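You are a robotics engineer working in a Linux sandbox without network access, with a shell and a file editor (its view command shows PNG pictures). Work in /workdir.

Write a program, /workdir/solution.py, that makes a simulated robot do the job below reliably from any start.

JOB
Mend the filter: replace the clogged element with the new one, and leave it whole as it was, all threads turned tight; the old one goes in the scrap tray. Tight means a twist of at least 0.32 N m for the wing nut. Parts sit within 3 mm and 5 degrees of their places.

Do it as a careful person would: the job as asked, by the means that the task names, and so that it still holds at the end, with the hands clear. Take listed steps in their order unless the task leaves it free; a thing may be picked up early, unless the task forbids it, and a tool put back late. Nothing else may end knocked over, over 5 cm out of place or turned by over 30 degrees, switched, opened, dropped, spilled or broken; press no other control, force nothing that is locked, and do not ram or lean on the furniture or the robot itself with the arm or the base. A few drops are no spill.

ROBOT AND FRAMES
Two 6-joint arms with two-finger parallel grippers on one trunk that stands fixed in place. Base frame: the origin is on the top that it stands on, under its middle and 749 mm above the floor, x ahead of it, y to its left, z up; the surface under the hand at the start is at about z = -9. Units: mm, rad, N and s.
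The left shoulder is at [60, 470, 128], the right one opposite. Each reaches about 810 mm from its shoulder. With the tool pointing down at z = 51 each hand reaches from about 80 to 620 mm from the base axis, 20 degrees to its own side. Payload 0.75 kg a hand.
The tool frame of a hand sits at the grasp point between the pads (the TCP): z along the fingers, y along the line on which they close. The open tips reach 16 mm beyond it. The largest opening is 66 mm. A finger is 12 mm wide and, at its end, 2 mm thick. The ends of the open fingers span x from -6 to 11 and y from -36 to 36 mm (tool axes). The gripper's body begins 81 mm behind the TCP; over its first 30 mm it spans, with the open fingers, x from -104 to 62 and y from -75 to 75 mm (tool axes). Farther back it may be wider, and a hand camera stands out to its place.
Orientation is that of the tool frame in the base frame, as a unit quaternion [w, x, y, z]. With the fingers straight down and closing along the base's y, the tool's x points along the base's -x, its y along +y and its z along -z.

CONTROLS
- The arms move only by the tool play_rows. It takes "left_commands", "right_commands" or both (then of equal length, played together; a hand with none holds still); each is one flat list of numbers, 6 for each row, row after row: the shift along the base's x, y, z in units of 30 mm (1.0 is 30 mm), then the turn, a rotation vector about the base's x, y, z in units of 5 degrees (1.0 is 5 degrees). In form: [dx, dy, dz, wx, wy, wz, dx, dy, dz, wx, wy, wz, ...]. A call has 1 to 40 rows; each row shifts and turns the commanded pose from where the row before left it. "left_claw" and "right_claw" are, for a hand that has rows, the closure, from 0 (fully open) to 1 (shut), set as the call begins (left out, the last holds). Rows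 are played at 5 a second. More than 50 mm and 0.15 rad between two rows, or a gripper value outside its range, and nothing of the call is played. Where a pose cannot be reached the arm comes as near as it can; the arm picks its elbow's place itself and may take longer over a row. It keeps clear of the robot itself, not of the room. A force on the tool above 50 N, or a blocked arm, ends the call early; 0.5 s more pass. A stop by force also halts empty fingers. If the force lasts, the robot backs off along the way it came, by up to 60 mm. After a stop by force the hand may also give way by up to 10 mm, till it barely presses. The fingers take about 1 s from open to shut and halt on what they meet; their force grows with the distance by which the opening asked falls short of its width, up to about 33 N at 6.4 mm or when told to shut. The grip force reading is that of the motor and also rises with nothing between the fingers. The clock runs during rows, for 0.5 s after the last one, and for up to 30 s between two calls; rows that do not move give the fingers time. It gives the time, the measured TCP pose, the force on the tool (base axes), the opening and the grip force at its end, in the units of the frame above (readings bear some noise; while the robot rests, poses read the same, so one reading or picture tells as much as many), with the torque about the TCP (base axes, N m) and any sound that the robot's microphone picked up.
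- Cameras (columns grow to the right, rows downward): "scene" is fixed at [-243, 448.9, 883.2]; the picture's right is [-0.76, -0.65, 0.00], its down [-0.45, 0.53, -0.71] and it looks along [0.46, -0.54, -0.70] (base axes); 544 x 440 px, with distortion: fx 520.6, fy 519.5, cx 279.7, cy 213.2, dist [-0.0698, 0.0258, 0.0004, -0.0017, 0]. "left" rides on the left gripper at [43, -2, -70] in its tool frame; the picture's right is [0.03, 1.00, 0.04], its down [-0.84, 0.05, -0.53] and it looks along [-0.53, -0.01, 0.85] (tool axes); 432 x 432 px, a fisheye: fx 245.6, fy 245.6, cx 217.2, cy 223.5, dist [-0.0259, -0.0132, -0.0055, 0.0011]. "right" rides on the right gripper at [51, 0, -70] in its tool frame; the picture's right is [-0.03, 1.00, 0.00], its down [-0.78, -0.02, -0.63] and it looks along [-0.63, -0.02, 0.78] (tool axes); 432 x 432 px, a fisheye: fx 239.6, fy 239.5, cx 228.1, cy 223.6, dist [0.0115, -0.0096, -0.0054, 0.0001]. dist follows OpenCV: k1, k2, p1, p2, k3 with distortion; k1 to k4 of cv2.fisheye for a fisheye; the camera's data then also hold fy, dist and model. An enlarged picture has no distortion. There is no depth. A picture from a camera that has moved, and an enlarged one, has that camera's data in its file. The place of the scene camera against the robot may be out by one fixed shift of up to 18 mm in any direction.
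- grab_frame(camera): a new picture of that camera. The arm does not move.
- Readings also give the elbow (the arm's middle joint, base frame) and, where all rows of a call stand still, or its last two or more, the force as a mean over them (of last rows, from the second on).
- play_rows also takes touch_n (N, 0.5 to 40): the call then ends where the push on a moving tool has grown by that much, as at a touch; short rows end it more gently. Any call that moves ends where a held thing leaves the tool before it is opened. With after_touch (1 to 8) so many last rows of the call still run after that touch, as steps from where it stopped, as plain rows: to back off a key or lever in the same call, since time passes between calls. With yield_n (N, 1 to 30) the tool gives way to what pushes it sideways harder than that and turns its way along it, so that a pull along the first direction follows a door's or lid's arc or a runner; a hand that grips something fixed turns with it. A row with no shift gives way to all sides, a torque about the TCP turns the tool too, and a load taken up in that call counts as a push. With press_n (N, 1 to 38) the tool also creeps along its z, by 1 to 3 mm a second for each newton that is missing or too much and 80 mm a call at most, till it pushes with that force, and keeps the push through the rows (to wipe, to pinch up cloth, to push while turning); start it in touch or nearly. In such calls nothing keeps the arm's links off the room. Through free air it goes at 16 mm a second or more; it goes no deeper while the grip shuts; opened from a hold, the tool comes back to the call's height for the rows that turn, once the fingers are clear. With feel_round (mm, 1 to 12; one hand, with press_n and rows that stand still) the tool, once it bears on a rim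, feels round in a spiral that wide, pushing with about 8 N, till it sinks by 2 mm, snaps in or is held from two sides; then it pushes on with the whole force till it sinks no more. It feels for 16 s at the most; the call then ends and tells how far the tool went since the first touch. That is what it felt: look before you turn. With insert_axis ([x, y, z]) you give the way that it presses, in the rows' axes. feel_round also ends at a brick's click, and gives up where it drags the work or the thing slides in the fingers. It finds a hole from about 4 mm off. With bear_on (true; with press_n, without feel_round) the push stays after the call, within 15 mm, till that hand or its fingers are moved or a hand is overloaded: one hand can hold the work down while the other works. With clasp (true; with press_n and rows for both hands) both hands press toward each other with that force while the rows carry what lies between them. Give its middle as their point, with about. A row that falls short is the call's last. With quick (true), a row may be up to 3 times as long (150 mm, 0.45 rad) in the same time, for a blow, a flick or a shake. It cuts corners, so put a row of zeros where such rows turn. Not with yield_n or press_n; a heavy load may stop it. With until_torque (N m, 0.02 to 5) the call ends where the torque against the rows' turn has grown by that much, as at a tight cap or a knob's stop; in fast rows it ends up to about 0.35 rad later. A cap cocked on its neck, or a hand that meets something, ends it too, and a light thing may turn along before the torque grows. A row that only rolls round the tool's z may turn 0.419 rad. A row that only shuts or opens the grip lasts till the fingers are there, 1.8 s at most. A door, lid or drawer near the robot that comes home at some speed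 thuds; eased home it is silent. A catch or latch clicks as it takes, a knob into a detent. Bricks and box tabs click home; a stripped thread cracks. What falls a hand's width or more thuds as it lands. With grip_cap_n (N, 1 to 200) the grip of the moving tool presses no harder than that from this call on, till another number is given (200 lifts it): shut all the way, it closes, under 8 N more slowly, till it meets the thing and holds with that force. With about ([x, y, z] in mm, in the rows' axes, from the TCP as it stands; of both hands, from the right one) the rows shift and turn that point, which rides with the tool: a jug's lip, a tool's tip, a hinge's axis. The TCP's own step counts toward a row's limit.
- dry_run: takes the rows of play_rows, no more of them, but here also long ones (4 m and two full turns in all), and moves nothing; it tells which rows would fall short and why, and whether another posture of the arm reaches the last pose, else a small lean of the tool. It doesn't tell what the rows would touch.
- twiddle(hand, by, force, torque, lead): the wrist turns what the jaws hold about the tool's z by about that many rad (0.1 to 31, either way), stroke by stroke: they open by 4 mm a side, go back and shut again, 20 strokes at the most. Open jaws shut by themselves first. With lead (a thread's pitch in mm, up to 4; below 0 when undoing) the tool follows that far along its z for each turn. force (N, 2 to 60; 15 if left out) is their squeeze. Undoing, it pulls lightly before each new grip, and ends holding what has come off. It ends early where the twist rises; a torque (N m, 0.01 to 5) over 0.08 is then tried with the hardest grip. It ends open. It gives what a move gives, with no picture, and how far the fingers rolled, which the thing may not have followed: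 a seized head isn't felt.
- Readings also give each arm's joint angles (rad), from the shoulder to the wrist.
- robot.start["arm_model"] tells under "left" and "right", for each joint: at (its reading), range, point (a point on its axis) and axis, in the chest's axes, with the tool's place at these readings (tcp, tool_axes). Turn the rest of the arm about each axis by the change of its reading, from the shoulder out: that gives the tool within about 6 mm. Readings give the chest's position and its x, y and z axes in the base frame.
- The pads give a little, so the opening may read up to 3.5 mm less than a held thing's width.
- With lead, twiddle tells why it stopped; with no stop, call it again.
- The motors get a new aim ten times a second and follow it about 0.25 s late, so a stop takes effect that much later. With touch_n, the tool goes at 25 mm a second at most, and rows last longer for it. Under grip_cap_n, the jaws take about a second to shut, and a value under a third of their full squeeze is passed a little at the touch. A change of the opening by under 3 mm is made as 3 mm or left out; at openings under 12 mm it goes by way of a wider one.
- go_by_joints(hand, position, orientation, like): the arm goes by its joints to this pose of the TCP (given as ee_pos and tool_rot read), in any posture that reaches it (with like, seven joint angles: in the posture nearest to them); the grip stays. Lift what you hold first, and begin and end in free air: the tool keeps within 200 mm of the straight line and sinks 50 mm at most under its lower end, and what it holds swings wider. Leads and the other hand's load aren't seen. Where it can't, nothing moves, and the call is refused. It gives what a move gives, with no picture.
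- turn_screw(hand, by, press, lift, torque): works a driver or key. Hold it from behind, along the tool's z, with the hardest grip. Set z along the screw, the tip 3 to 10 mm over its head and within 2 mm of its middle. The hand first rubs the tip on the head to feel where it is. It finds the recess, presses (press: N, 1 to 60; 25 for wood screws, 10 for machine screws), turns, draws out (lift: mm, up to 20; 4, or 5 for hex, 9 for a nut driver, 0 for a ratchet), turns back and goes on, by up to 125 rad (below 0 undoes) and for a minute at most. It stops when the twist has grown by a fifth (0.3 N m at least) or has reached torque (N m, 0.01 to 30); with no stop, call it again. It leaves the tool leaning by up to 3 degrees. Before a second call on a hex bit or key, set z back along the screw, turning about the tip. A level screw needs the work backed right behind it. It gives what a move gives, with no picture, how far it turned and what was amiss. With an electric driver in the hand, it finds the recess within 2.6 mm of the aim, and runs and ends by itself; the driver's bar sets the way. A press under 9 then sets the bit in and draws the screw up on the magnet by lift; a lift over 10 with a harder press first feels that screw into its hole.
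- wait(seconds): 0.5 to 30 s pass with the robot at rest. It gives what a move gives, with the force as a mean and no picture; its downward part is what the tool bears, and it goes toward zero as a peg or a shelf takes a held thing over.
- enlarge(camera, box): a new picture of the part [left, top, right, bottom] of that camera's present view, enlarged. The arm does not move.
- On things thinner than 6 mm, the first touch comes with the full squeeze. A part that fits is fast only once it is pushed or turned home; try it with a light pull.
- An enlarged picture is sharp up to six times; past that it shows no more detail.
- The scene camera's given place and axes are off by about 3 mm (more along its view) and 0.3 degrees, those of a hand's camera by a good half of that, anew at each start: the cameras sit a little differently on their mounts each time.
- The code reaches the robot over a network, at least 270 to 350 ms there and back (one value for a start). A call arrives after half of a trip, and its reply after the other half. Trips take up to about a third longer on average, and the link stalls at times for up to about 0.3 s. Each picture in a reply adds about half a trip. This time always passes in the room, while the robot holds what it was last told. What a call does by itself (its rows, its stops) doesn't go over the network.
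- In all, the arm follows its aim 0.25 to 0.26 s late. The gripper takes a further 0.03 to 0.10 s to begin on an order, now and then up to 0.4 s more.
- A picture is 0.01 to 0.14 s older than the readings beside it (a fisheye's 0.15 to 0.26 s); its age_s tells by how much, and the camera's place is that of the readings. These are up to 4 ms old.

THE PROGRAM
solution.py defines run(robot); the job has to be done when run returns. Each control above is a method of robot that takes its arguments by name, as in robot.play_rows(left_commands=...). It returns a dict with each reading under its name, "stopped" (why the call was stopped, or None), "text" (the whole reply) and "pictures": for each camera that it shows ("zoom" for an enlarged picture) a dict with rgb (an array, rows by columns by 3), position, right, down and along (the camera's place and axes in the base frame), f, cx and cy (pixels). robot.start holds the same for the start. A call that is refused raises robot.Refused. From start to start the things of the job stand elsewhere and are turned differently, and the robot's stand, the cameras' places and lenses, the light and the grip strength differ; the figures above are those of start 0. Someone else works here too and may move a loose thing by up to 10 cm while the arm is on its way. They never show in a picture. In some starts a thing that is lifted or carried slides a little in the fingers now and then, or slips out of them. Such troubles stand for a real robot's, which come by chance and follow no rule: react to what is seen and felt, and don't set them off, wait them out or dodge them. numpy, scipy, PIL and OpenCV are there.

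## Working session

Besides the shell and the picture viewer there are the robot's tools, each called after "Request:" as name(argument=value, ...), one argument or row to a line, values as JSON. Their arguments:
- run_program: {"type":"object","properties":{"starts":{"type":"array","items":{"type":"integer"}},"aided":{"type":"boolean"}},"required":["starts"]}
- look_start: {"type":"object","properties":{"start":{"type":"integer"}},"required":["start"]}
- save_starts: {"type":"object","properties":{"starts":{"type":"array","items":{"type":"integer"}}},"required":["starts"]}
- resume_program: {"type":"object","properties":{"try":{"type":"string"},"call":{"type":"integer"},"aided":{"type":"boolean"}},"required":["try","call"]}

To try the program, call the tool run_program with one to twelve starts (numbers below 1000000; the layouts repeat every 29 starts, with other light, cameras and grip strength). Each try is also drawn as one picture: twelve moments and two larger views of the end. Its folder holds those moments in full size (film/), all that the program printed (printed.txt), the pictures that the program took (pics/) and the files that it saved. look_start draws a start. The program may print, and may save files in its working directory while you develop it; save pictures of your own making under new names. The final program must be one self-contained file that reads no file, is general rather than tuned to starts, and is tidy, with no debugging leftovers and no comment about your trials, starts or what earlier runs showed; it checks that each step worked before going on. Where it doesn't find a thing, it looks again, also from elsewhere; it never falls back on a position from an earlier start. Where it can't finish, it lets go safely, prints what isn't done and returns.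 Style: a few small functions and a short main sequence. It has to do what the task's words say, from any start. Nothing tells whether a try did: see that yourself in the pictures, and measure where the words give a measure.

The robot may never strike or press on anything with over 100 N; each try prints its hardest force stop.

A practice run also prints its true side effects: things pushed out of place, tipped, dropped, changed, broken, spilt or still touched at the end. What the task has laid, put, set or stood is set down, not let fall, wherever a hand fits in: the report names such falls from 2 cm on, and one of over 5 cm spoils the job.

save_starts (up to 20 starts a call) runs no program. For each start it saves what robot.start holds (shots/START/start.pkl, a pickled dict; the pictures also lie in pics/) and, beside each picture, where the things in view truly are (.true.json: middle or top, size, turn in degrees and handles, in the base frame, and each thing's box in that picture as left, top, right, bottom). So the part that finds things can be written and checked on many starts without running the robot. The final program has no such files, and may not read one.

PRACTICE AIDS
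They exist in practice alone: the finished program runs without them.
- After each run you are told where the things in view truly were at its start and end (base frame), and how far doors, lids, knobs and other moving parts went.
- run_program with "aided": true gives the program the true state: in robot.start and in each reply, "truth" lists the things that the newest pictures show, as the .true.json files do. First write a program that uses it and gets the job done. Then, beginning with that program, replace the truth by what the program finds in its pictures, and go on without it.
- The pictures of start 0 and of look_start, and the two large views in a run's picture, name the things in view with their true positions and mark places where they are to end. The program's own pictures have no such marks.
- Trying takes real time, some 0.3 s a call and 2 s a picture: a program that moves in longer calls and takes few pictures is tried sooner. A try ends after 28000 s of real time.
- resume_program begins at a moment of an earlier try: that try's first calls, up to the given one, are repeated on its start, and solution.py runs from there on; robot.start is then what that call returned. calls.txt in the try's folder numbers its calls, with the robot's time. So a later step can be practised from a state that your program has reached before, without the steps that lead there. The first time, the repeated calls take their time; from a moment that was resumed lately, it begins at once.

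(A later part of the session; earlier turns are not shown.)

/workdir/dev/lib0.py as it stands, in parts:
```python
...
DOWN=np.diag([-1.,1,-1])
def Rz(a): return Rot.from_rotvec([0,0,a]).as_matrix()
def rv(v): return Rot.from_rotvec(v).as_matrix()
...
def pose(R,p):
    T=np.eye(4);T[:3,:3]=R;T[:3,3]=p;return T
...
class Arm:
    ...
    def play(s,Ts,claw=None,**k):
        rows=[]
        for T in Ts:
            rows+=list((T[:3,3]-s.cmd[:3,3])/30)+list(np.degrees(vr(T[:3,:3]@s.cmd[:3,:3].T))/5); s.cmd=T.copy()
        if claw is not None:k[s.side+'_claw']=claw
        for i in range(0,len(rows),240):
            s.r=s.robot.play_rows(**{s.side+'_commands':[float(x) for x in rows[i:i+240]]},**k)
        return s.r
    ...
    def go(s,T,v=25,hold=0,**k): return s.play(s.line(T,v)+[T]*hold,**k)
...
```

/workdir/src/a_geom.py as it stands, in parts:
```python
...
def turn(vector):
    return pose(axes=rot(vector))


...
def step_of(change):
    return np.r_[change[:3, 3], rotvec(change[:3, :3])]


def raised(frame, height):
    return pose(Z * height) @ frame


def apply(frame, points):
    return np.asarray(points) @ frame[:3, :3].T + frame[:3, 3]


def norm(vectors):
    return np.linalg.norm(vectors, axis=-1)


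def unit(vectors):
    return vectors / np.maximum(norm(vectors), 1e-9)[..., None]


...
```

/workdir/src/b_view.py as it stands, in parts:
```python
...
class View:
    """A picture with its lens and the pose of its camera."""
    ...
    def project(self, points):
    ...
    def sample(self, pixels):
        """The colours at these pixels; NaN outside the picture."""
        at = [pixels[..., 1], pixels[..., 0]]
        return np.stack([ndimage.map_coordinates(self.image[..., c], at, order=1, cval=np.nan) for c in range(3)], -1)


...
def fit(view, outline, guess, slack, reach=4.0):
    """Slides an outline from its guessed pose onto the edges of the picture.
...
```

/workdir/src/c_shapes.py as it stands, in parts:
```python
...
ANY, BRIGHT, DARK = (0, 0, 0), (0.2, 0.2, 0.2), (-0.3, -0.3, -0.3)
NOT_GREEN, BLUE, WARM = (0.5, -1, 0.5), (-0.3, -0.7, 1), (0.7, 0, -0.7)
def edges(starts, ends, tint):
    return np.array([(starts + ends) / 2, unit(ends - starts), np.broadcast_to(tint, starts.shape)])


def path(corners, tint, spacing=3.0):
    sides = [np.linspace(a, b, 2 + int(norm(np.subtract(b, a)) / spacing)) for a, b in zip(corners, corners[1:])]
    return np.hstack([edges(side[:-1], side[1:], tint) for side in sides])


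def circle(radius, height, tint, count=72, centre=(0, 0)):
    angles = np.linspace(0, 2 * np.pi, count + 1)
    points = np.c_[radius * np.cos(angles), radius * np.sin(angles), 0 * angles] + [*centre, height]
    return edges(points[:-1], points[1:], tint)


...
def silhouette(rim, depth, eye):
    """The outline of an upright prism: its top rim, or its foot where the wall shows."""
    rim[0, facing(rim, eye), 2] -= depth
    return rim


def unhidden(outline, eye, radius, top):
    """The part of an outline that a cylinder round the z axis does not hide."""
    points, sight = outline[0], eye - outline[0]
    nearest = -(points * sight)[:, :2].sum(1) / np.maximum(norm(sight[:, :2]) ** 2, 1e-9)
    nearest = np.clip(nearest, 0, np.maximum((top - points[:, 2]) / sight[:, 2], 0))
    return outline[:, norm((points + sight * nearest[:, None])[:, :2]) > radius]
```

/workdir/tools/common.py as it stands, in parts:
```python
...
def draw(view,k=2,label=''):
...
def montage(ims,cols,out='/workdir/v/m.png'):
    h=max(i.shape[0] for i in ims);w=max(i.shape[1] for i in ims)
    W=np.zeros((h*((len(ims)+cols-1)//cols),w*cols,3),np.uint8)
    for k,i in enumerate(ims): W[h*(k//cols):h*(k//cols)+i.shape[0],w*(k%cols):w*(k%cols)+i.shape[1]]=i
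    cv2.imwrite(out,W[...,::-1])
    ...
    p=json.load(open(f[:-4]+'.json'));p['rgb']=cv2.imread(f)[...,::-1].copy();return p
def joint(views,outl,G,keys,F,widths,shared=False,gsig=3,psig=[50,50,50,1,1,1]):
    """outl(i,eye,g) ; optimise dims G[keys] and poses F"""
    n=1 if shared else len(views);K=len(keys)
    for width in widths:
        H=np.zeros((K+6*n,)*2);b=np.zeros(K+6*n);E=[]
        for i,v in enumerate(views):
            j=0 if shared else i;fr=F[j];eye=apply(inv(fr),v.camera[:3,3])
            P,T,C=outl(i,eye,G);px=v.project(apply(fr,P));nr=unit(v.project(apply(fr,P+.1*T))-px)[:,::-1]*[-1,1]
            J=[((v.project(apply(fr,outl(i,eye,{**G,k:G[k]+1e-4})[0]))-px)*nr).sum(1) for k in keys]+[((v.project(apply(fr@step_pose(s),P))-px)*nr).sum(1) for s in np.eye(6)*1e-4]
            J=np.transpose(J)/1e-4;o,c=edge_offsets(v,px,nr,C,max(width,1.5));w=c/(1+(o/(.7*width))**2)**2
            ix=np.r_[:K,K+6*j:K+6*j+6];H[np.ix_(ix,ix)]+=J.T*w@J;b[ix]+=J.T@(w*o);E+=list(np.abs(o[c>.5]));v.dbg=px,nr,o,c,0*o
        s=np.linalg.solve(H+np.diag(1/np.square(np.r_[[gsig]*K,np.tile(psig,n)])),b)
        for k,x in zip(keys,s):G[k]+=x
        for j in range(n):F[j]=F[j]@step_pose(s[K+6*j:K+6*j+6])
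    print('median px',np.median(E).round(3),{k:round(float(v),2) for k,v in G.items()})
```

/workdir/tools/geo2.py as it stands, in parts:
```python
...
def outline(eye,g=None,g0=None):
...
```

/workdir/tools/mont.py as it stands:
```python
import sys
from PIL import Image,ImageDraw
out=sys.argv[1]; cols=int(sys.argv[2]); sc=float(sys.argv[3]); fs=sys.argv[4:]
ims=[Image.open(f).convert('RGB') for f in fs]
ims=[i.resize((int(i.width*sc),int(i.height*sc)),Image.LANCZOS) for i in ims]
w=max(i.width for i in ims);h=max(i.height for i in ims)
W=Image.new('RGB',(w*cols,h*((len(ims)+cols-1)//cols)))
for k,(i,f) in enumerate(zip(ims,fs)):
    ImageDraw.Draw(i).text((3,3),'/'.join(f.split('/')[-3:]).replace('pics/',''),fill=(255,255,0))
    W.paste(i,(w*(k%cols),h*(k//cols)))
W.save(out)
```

View /workdir/v/m.png

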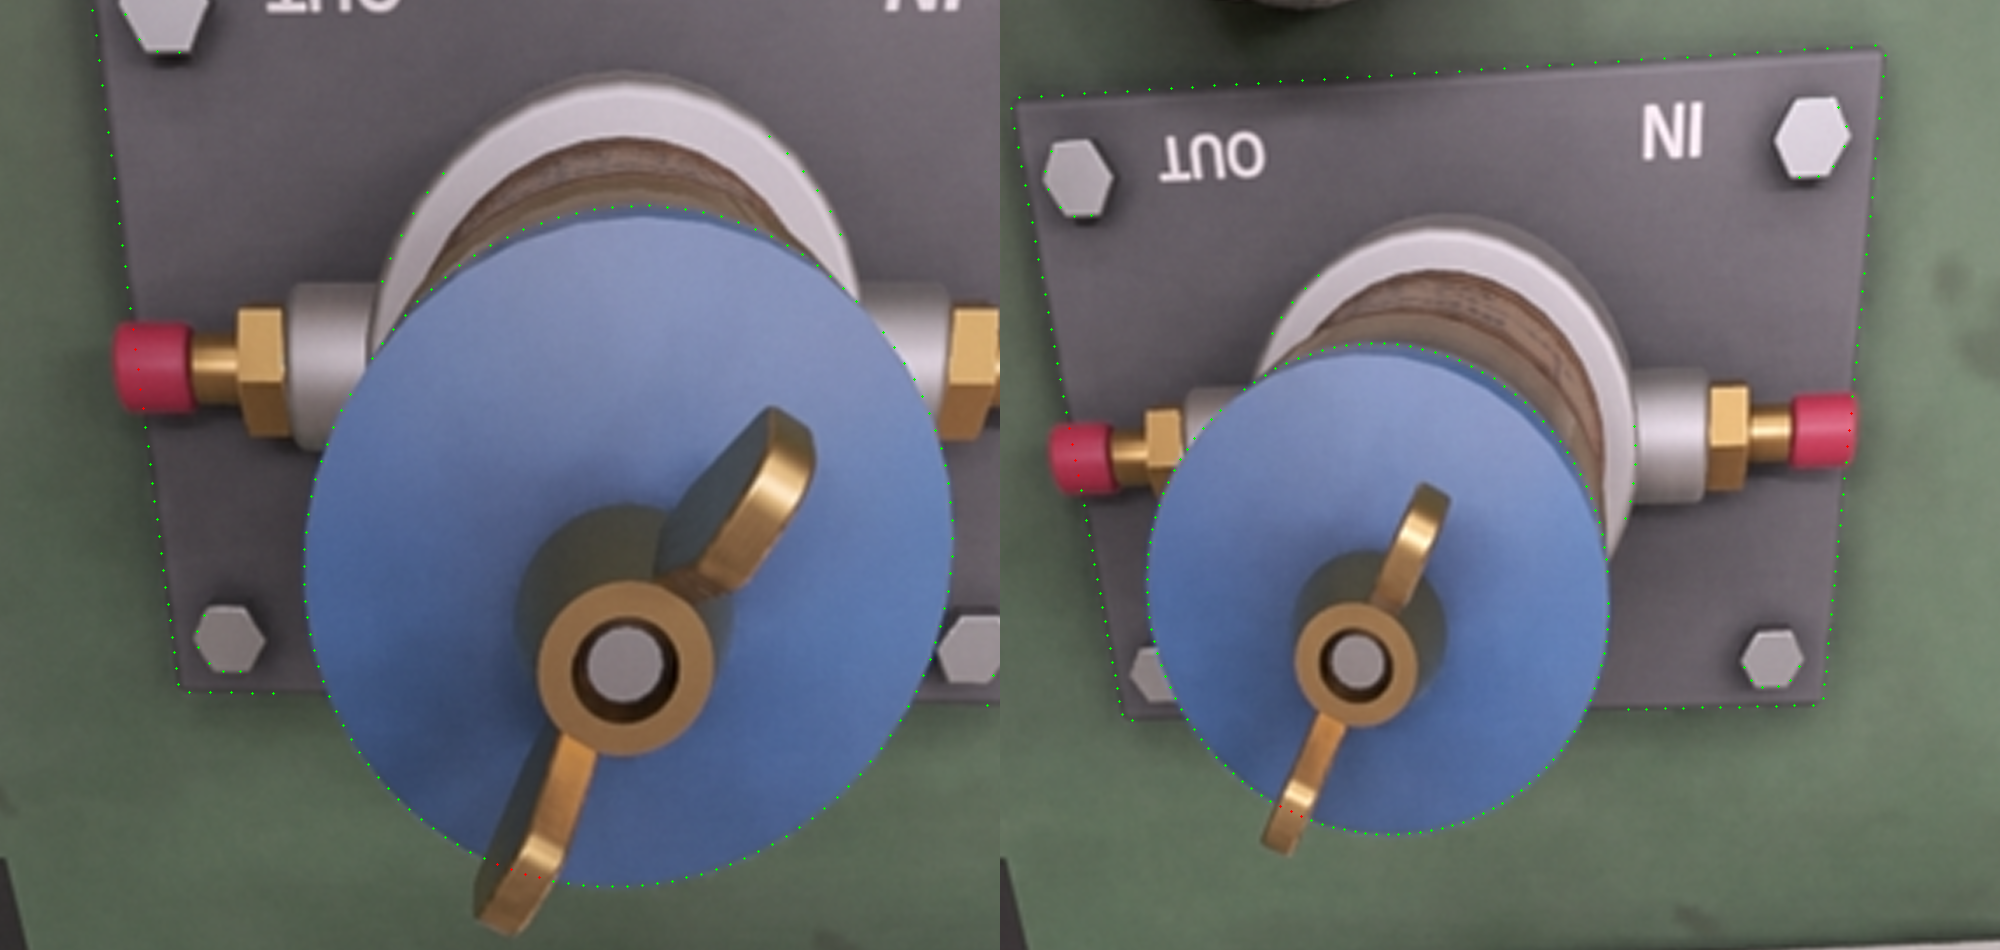

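```bash
cd /workdir
cat >> src/c_shapes.py <<'E'


def base_outline(eye, hidden=(31, 134)):
    """The plate, its bolts and the seat, at nominal size; the origin is on the table under the stud."""
    plate = path([(75, 55, 5), (-75, 55, 5), (-75, -55, 5), (75, -55, 5), (75, 55, 5)], NOT_GREEN)
    hexagon = [(6.24 * np.cos(a), 6.24 * np.sin(a), 12.1) for a in np.arange(7) * np.pi / 3]
    tops = [path(np.add(hexagon, (x, y, 0)), BRIGHT, 4) for x in (-63.1, 63.1) for y in (-43.1, 43.1)]
    return unhidden(np.hstack([silhouette(plate, 3.4, eye), circle(34.3, 35.7, BRIGHT, 36), *tops]), eye, *hidden)


def filter_outline(eye):
    return np.hstack([base_outline(eye), silhouette(circle(29, 128.9, BLUE, 120), 8.9, eye)])


def scaled(outline, scale):
    return lambda eye: outline(eye / scale) * np.array([scale, 1, 1])[:, None, None]
E
cat > dev/e2.py <<'E'
def run(robot):
    rng=np.random.default_rng(1)
    tr={t['name']:t for t in robot.start['truth']}
    F=np.array(tr['filter cover']['centre']);F[2]=0
    arms={s:Arm(robot,s) for s in('left','right')};log=[];fing=[]
    home=lambda s:pose(DOWN,[300,470 if s=='left' else -470,320])
    for s,A in arms.items(): A.go(home(s))
    for s,A in arms.items():
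        for c in (0,.4,.75,0):
            A.play([A.cmd],claw=c)
            fing.append(dict(side=s,r=A.r,zoom=robot.enlarge(camera=s,box=[110,130,340,360])['pictures']['zoom']))
        sh=np.array([60,470 if s=='left' else -470,128.]);az=np.arctan2(*(F-sh)[1::-1])
        n=0
        while n<14:
            t=rng.uniform(0,.9)*(rng.random()<.6)
            R=Rz(az+rng.uniform(-.4,.4))@rv([0,-t,0])@Rz(rng.uniform(-1,1)*(1.2 if t<.2 else .3))@DOWN
            p=F+Rz(az)@[rng.uniform(-40,20)-t*rng.uniform(0,150),rng.uniform(-40,40),rng.uniform(205,270)]
            if np.linalg.norm(p-R[:,2]*200-sh)>592: continue
            if n==0: A.go(pose(R,(p+A.cmd[:3,3])/2))
            A.go(pose(R,p),hold=4);n+=1
            g=robot.grab_frame(camera=s)['pictures'][s]
            d=np.array([g[k] for k in('right','down','along')])@(F+[0,0,80]-g['position']);r=np.hypot(*d[:2]);u=d[:2]/r*np.arctan2(r,d[2])*g['f']+[g['cx'],g['cy']]
            u=np.clip(u,105,327)
            z=robot.enlarge(camera=s,box=[int(x) for x in np.r_[u-105,u+105]])['pictures']['zoom']
            log.append(dict(side=s,r=A.r,pic=g,zoom=z,cmd=A.cmd))
        A.go(pose(R,(p+home(s)[:3,3])/2));A.go(home(s))
    pickle.dump(dict(start=robot.start,log=log,fing=fing),open('log.pkl','wb'))
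E
cat dev/lib0.py dev/e2.py > solution.py
```

```text
(no output)
```

Request:
run_program(
  starts=[0,5,9,13,18,28],
  aided=true,
)

```text
start 0: the program ran to its end; ended at 137 s after 108 calls; force stops 0; side effects: none; picture: runs/006_start0/film.png
truly, at the start (base frame, mm): new element middle [213.0, -194.0, 21.0], turned -160.0 degrees; sight ring middle [311.0, -165.0, 104.0], turned -86.0 degrees; filter cover middle [311.0, -165.0, 125.0], turned -86.0 degrees; wing nut middle [311.0, -165.0, 148.0], turned 155.0 degrees; clogged element middle [311.0, -165.0, 59.0], turned -86.0 degrees; scrap tray top [182.0, 94.0, -5.0], turned -56.0 degrees; diesel filter box middle [606.0, 526.0, 26.0], turned -118.0 degrees
truly, at the end (base frame, mm): new element middle [213.0, -194.0, 21.0], turned -160.0 degrees; sight ring middle [311.0, -165.0, 104.0], turned -86.0 degrees; filter cover middle [311.0, -165.0, 125.0], turned -86.0 degrees; wing nut middle [311.0, -165.0, 148.0], turned 155.0 degrees; clogged element middle [311.0, -165.0, 59.0], turned -86.0 degrees; scrap tray top [182.0, 94.0, -5.0], turned -56.0 degrees

start 5: the program ran to its end; ended at 147 s after 108 calls; force stops 0; side effects: none; picture: runs/006_start5/film.png
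truly, at the start (base frame, mm): new element middle [191.0, -138.0, 26.0], turned -136.0 degrees; sight ring middle [262.0, 0.0, 104.0], turned -95.0 degrees; filter cover middle [262.0, 0.0, 124.0], turned -95.0 degrees; wing nut middle [262.0, 0.0, 144.0], turned 165.0 degrees; clogged element middle [262.0, 0.0, 62.0], turned -95.0 degrees; scrap tray top [190.0, 220.0, 1.0], turned -114.0 degrees; scrap tray middle [190.0, 220.0, 14.0], turned -114.0 degrees; leaflet middle [506.0, 7.0, 122.0], turned -81.0 degrees
truly, at the end (base frame, mm): new element middle [191.0, -138.0, 26.0], turned -136.0 degrees; sight ring middle [262.0, 0.0, 104.0], turned -95.0 degrees; filter cover middle [262.0, 0.0, 124.0], turned -95.0 degrees; wing nut middle [262.0, 0.0, 144.0], turned 165.0 degrees; clogged element middle [262.0, 0.0, 62.0], turned -95.0 degrees; scrap tray top [190.0, 220.0, 1.0], turned -114.0 degrees; test oil bottle middle [580.0, -547.0, 109.0], turned -119.0 degrees; scrap tray middle [190.0, 220.0, 14.0], turned -114.0 degrees

start 9: the program ran to its end; ended at 147 s after 108 calls; force stops 0; side effects: none; picture: runs/006_start9/film.png
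truly, at the start (base frame, mm): new element middle [122.0, -169.0, 25.0], turned 65.0 degrees; sight ring middle [295.0, -73.0, 109.0], turned -88.0 degrees; filter cover middle [295.0, -73.0, 131.0], turned -88.0 degrees; wing nut middle [295.0, -73.0, 154.0], turned 26.0 degrees; clogged element middle [295.0, -73.0, 64.0], turned -88.0 degrees; scrap tray top [178.0, 194.0, -3.0], turned -75.0 degrees; leaflet middle [603.0, -100.0, 136.0], turned -88.0 degrees; diesel filter box middle [620.0, 469.0, 29.0], turned -130.0 degrees; diesel filter box middle [606.0, 582.0, 29.0], turned -95.0 degrees; scrap tray middle [178.0, 194.0, 10.0], turned -75.0 degrees
truly, at the end (base frame, mm): new element middle [122.0, -169.0, 25.0], turned 65.0 degrees; sight ring middle [295.0, -73.0, 109.0], turned -88.0 degrees; filter cover middle [295.0, -73.0, 131.0], turned -88.0 degrees; wing nut middle [295.0, -73.0, 154.0], turned 26.0 degrees; clogged element middle [295.0, -73.0, 64.0], turned -88.0 degrees; scrap tray top [178.0, 194.0, -3.0], turned -75.0 degrees; diesel filter box middle [620.0, 469.0, 29.0], turned -130.0 degrees; diesel filter box middle [606.0, 582.0, 29.0], turned -95.0 degrees; scrap tray middle [178.0, 194.0, 10.0], turned -75.0 degrees; test oil bottle middle [628.0, -667.0, 116.0], turned -140.0 degrees

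start 13: the program ran to its end; ended at 138 s after 108 calls; force stops 0; side effects: none; picture: runs/006_start13/film.png
truly, at the start (base frame, mm): new element middle [299.0, -220.0, 29.0], turned 130.0 degrees; sight ring middle [277.0, -43.0, 108.0], turned -88.0 degrees; filter cover middle [277.0, -43.0, 128.0], turned -88.0 degrees; wing nut middle [277.0, -43.0, 149.0], turned 40.0 degrees; clogged element middle [277.0, -43.0, 66.0], turned -88.0 degrees; scrap tray top [316.0, 298.0, 4.0], turned -56.0 degrees; scrap tray middle [316.0, 298.0, 17.0], turned -56.0 degrees; leaflet middle [603.0, -31.0, 133.0], turned -92.0 degrees
truly, at the end (base frame, mm): new element middle [299.0, -220.0, 29.0], turned 130.0 degrees; sight ring middle [277.0, -43.0, 108.0], turned -88.0 degrees; filter cover middle [277.0, -43.0, 128.0], turned -88.0 degrees; wing nut middle [277.0, -43.0, 149.0], turned 40.0 degrees; clogged element middle [277.0, -43.0, 66.0], turned -88.0 degrees; scrap tray top [316.0, 298.0, 4.0], turned -56.0 degrees; scrap tray middle [316.0, 298.0, 17.0], turned -56.0 degrees; diesel filter box middle [573.0, 597.0, 32.0], turned -81.0 degrees; diesel filter box middle [602.0, 498.0, 32.0], turned -58.0 degrees

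start 18: the program ran to its end; ended at 148 s after 108 calls; force stops 0; side effects: none; picture: runs/006_start18/film.png
truly, at the start (base frame, mm): new element middle [175.0, -47.0, 22.0], turned 113.0 degrees; sight ring middle [299.0, -42.0, 94.0], turned -86.0 degrees; filter cover middle [299.0, -42.0, 113.0], turned -86.0 degrees; wing nut middle [299.0, -42.0, 131.0], turned -86.0 degrees; clogged element middle [299.0, -42.0, 55.0], turned -86.0 degrees; scrap tray top [233.0, 169.0, -1.0], turned -113.0 degrees; scrap tray middle [233.0, 169.0, 11.0], turned -113.0 degrees; leaflet middle [532.0, -123.0, 122.0], turned -67.0 degrees
truly, at the end (base frame, mm): new element middle [175.0, -47.0, 22.0], turned 113.0 degrees; sight ring middle [299.0, -42.0, 94.0], turned -86.0 degrees; filter cover middle [299.0, -42.0, 113.0], turned -86.0 degrees; wing nut middle [299.0, -42.0, 131.0], turned -86.0 degrees; clogged element middle [299.0, -42.0, 55.0], turned -86.0 degrees; scrap tray top [233.0, 169.0, -1.0], turned -113.0 degrees; diesel filter box middle [596.0, 506.0, 26.0], turned -134.0 degrees; scrap tray middle [233.0, 169.0, 11.0], turned -113.0 degrees

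start 28: the program ran to its end; ended at 143 s after 108 calls; force stops 0; side effects: none; picture: runs/006_start28/film.png
truly, at the start (base frame, mm): new element middle [233.0, -32.0, 21.0], turned 75.0 degrees; sight ring middle [317.0, 29.0, 94.0], turned -89.0 degrees; filter cover middle [317.0, 29.0, 113.0], turned -89.0 degrees; wing nut middle [317.0, 29.0, 131.0], turned -89.0 degrees; clogged element middle [317.0, 29.0, 54.0], turned -89.0 degrees; scrap tray top [164.0, 268.0, -3.0], turned -119.0 degrees; scrap tray middle [164.0, 268.0, 10.0], turned -119.0 degrees; leaflet middle [519.0, -3.0, 136.0], turned -97.0 degrees; test oil bottle middle [639.0, -531.0, 108.0], turned -107.0 degrees
truly, at the end (base frame, mm): new element middle [233.0, -32.0, 21.0], turned 75.0 degrees; sight ring middle [317.0, 29.0, 94.0], turned -89.0 degrees; filter cover middle [317.0, 29.0, 113.0], turned -89.0 degrees; wing nut middle [317.0, 29.0, 131.0], turned -89.0 degrees; clogged element middle [317.0, 29.0, 54.0], turned -89.0 degrees; scrap tray top [164.0, 268.0, -3.0], turned -119.0 degrees; scrap tray middle [164.0, 268.0, 10.0], turned -119.0 degrees; test oil bottle middle [639.0, -531.0, 108.0], turned -107.0 degrees
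```

```bash
cd /workdir; ls runs; d=$(ls -d runs/*start13); ls $d/pics/*zoom.png | sed -n '1,3p;5,13p' | xargs python3 tools/mont.py v/m.png 4 1
```

```text
003_start0
004_start0
005_start0
006_start0
006_start13
006_start18
006_start28
006_start5
006_start9
```

View /workdir/v/m.png

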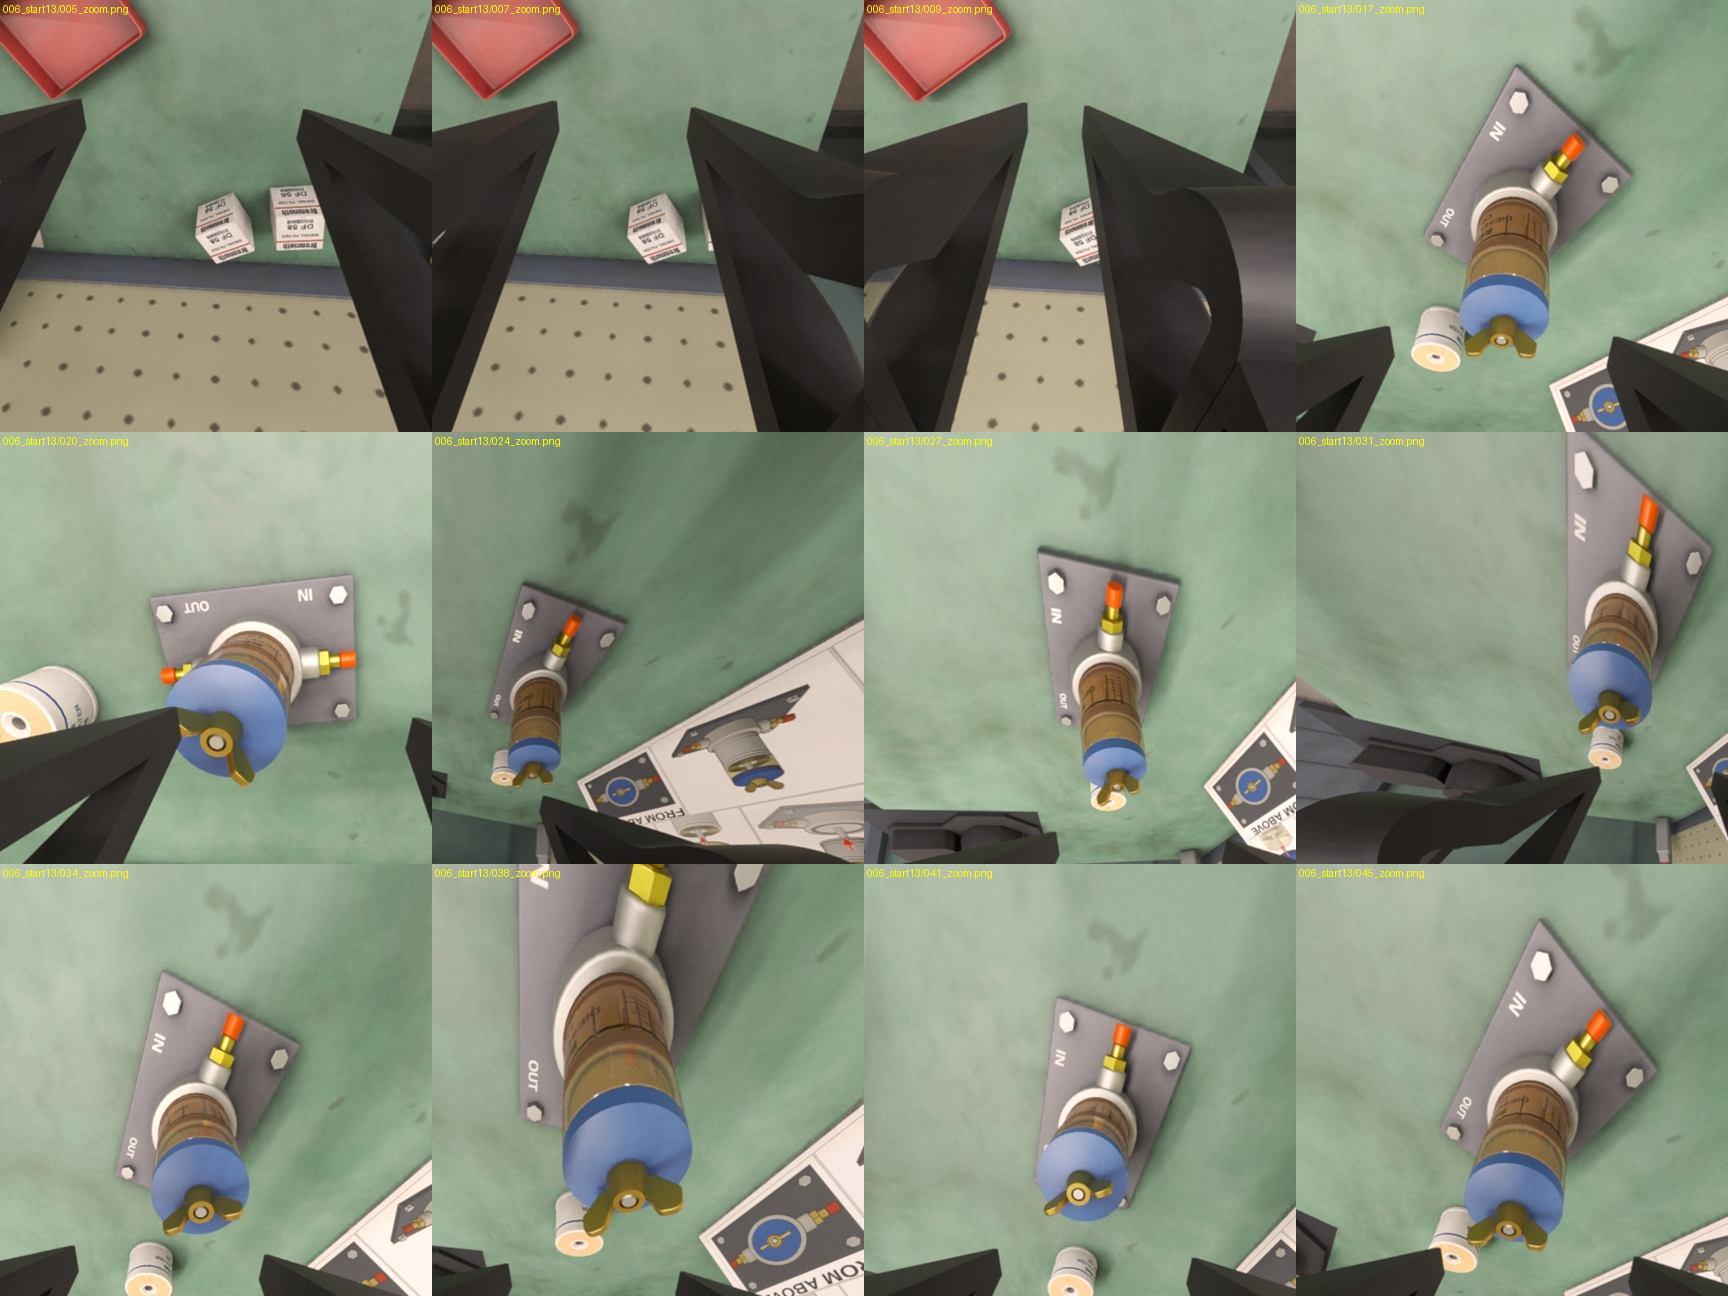

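```bash
cd /workdir; cat >> src/b_view.py <<'E'


def scores(view, outline, frames, gap=3.0):
    """How well (-1 to 1) the colours on both sides of the outline suit each of these neighbouring poses."""
    edge = outline(apply(inv(frames[len(frames) // 2]), view.camera[:3, 3]))
    points, tangents, tints = edge[:, ::1 + edge.shape[1] // 90]
    outward = gap * np.cross(tangents, Z)
    inner, outer = (view.sample(view.project(side @ frames[:, :3, :3].transpose(0, 2, 1) + frames[:, None, :3, 3]))
                    for side in (points - outward, points + outward))
    contrast = np.nan_to_num(((inner - outer) * tints).sum(-1))
    return np.mean(contrast / (np.abs(contrast) + 8), 1)


def grid(reach, spacing):
    """Level offsets within a circle."""
    line = np.arange(-(reach // spacing), reach // spacing + 1) * spacing
    offsets = np.array(list(itertools.product(line, line, [0.0])))
    return offsets[norm(offsets) <= reach]


def shifted(frame, offsets):
    frames = np.tile(frame, (len(offsets), 1, 1))
    frames[:, :3, 3] += offsets
    return frames
E
cat > tools/cal1.py <<'E'
exec(open('tools/common.py').read())
import time
def cover_o(eye): return silhouette(circle(29,8.9,BLUE,120),8.9,eye)
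def find_filter(v,guess):
    fr=shifted(raised(guess,120),grid(50,3));sc=scores(v,cover_o,fr)
    c,_,s1=fit(v,cover_o,fr[sc.argmax()],[20,20,30,.02,.02,.02],4)
    fr=np.array([c@turn(t)@turn(Z*a)@pose(-120*Z) for t in grid(.16,.025) for a in np.arange(-1.57,1.57,.08)])
    s2=scores(v,base_outline,fr)
    F,W,s=fit(v,filter_outline,fr[s2.argmax()],[20,20,30,.1,.1,.2],4)
    return F,W,s,sc.max(),s1,s2.max()
ims=[]
for run in sorted(glob.glob('runs/006*')):
    L=pickle.load(open(run+'/log.pkl','rb'));tr={t['name']:t for t in L['start']['truth']}
    c=tr['filter cover'];g=pose([*c['centre'][:2],-5],rot(Z*np.radians(c['yaw'])))
    t0=time.time();out=[];S=[]
    for l in L['log']:
        v=View(l['zoom']);F,W,*s=find_filter(v,g);S.append(s)
        if F[:3,0]@g[:3,0]<0: print('flip')
        out.append(dict(side=l['side'],r=l['r'],cam=v.camera,seen=inv(v.camera)@F,W=W,s=s[0],cmd=l['cmd']))
        if s[0]<.6: ims.append(draw(v,1,run+' %.2f'%s[0]))
    print(run,time.time()-t0,np.min(S,0),np.median(S,0))
    pickle.dump(dict(obs=out,model=L['start']['arm_model'],truth=tr),open(run+'/obs.pkl','wb'))
if ims: montage(ims[:8],4)
print(len(ims))
E
python3 tools/cal1.py
cat > tools/fing1.py <<'E'
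exec(open('tools/common.py').read())
def readpose(r,side):
    w,x,y,z=r[side+'_tool_rot']
    return pose(r[side+'_ee_pos'],Rotation.from_quat([x,y,z,w]).as_matrix())
views=[];Wd=[]
for run in sorted(glob.glob('runs/006*')):
    L=pickle.load(open(run+'/log.pkl','rb'))
    for f in L['fing']:
        v=View(f['zoom']);v.camera=inv(readpose(f['r'],f['side']))@v.camera;views.append(v);Wd.append(f['r'][f['side']+'_width'])
print(Wd)
# manual triangulation from start13 left
ob={'tipA':[(82,101),(124,102),(162,104)],'tipB':[(85,128),(126,130),(163,132)],'tipA2':[(304,110),(259,108),(221,106)],'tipB2':[(298,138),(256,136),(218,133)]}
for k,o in ob.items():
    A=np.zeros((3,3));b=np.zeros(3)
    for i,u in zip((8,9,10),o):
        z=views[i].lens;C=views[i].camera;d=unit(C[:3,:3]@[(u[0]-z['cx'])/z['f'],(u[1]-z['cy'])/z['f'],1]);P=np.eye(3)-np.outer(d,d)
        A+=P;b+=P@(C[:3,3]-Y*Wd[i]/2*(1 if k[-1]=='2' else -1))
    print(k,np.linalg.solve(A,b))
print(np.array([v.camera[:3,3] for v in views[::4]]))
E
python3 tools/fing1.py
```

```text
runs/006_start0 9.338441371917725 [0.36 0.46 0.48 0.27] [0.86 0.58 0.88 0.65]
runs/006_start13 9.800087451934814 [0.64 0.57 0.77 0.41] [0.94 0.72 0.91 0.74]
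runs/006_start18 8.786545276641846 [0.71 0.44 0.44 0.44] [0.96 0.77 0.98 0.73]
runs/006_start28 9.474808692932129 [0.66 0.46 0.85 0.35] [0.79 0.65 0.97 0.6 ]
runs/006_start5 9.446083784103394 [0.58 0.64 0.57 0.25] [0.83 0.76 0.93 0.63]
runs/006_start9 8.701878070831299 [0.59 0.39 0.53 0.34] [0.9  0.58 0.87 0.69]
4
[66.0, 40.0, 17.0, 65.8, 66.0, 40.0, 17.0, 65.8, 65.9, 40.2, 17.2, 65.5, 65.9, 40.2, 17.2, 65.9, 65.9, 40.0, 17.0, 65.5, 65.9, 40.0, 17.0, 65.9, 66.0, 40.0, 17.0, 66.0, 66.0, 40.0, 17.0, 66.0, 65.9, 40.0, 16.9, 65.9, 65.9, 40.0, 16.9, 65.9, 66.1, 40.0, 17.1, 65.8, 66.1, 40.0, 17.1, 65.5]
tipA [ 7.72 -2.96 20.01]
tipB [-0.79 -2.48 17.93]
tipA2 [ 9.98 -2.51 15.27]
tipB2 [ 1.43 -2.61 14.19]
[[ 43.8   -2.74 -70.19]
 [ 50.9    1.12 -69.99]
 [ 46.79  -0.74 -71.31]
 [ 46.6    1.67 -70.28]
 [ 52.03  -4.6  -74.52]
 [ 44.4    4.85 -71.94]
 [ 52.35  -5.61 -71.93]
 [ 55.4    0.78 -74.88]
 [ 48.56   2.12 -72.22]
 [ 48.22   9.67 -70.16]
 [ 43.08  -4.   -70.73]
 [ 46.32   7.15 -74.  ]]
```

```bash
cd /workdir; python3 - <<'E'
s=open('tools/common.py').read()
s=s.replace("shared=False,gsig=3,psig=[50,50,50,1,1,1]):","shared=False,gsig=3,psig=[50,50,50,1,1,1],group=None,anchor=None):").replace("n=1 if shared else len(views);","n=len(F);").replace("j=0 if shared else i;","j=0 if shared else group[i] if group else i;")
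s=s.replace("        s=np.linalg.solve(H+","        if anchor: b[K:]-=np.concatenate([step_of(inv(a)@f)/np.square(psig) for a,f in zip(anchor,F)])\n        s=np.linalg.solve(H+")
s+='''
def readpose(r,side):
    w,x,y,z=r[side+'_tool_rot']
    return pose(r[side+'_ee_pos'],Rotation.from_quat([x,y,z,w]).as_matrix())
'''
open('tools/common.py','w').write(s)
s=open('tools/fing1.py').read()
s=s[:s.index('print(Wd)')]+'''
G=dict(ox=17,oy=16,oz=-5,ax=7,ay=0,az=16,ey=2,bx=-3,by=0,bz=16,cx=-8,cy=1,cz=-30)
def seg(a,b,n): s=np.linspace(a,b,n);return edges(s[:-1],s[1:],DARK)
def o(i,eye,g):
    out=[]
    for sg in(1,-1):
        P=np.array([(g['ox'],g['oy'],g['oz']),(g['ax'],g['ey'],g['az']),(g['ax'],g['ay'],g['az']),(g['bx'],g['by'],g['bz']),(g['cx'],g['cy'],g['cz'])])
        P=(P+Y*Wd[i]/2)*[1,sg,1]
        for a,b,n in zip(P,P[1:],(20,2,8,30)): out.append(seg(b,a,n) if sg>0 else seg(a,b,n))
    return np.hstack(out)
F=[np.eye(4)]*12;gr=[i//4 for i in range(48)]
joint(views,o,G,[k for k in G if k not in('oz','cz')],F,[15,12,10,8,6,5,4,3,2,2,1.5,1,1,1,1,1],group=gr,anchor=[np.eye(4)]*12,psig=[1.7,1.7,1.7,.003,.003,.003])
print(np.array([step_of(inv(f)@v.camera@inv(pose(axes=v.camera[:3,:3])))-np.r_[v.camera[:3,3],0,0,0] for f,v in zip(F,views[::4])])*[1,1,1,57.3,57.3,57.3])
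pickle.dump([inv(f)@v.camera for f,v in zip(F,views[::4])],open('v/mounts.pkl','wb'))
montage([draw(views[i],2)[100:700] for i in (8,10,20,33)],2)
'''
open('tools/fing2.py','w').write(s)
E
python3 tools/fing2.py
```

```text
median px 1.335 {'ox': 15.91, 'oy': 48.89, 'oz': -5.0, 'ax': 4.51, 'ay': 4.19, 'az': 21.14, 'ey': -14.61, 'bx': -11.8, 'by': 6.34, 'bz': 40.16, 'cx': -8.94, 'cy': -1.03, 'cz': -30.0}
[[-1.6  -0.17  1.68  0.04  0.    0.02]
 [-3.06  1.64 -1.17 -0.   -0.    0.01]
 [-2.33  2.04 -2.11  0.02 -0.01 -0.03]
 [-0.69 -1.35 -0.1  -0.01  0.    0.  ]
 [-1.02  1.56  2.25 -0.02  0.01 -0.01]
 [-2.09 -0.73  0.66  0.01  0.    0.01]
 [ 0.72  1.12 -1.02 -0.01 -0.01 -0.02]
 [-0.47 -0.45 -0.83 -0.01 -0.    0.  ]
 [ 2.81 -0.26  1.7   0.03  0.   -0.03]
 [ 1.66 -1.52 -0.54  0.   -0.    0.02]
 [ 3.88  1.89  0.39  0.01 -0.   -0.03]
 [ 2.14 -0.38 -0.65 -0.01 -0.    0.01]]
```

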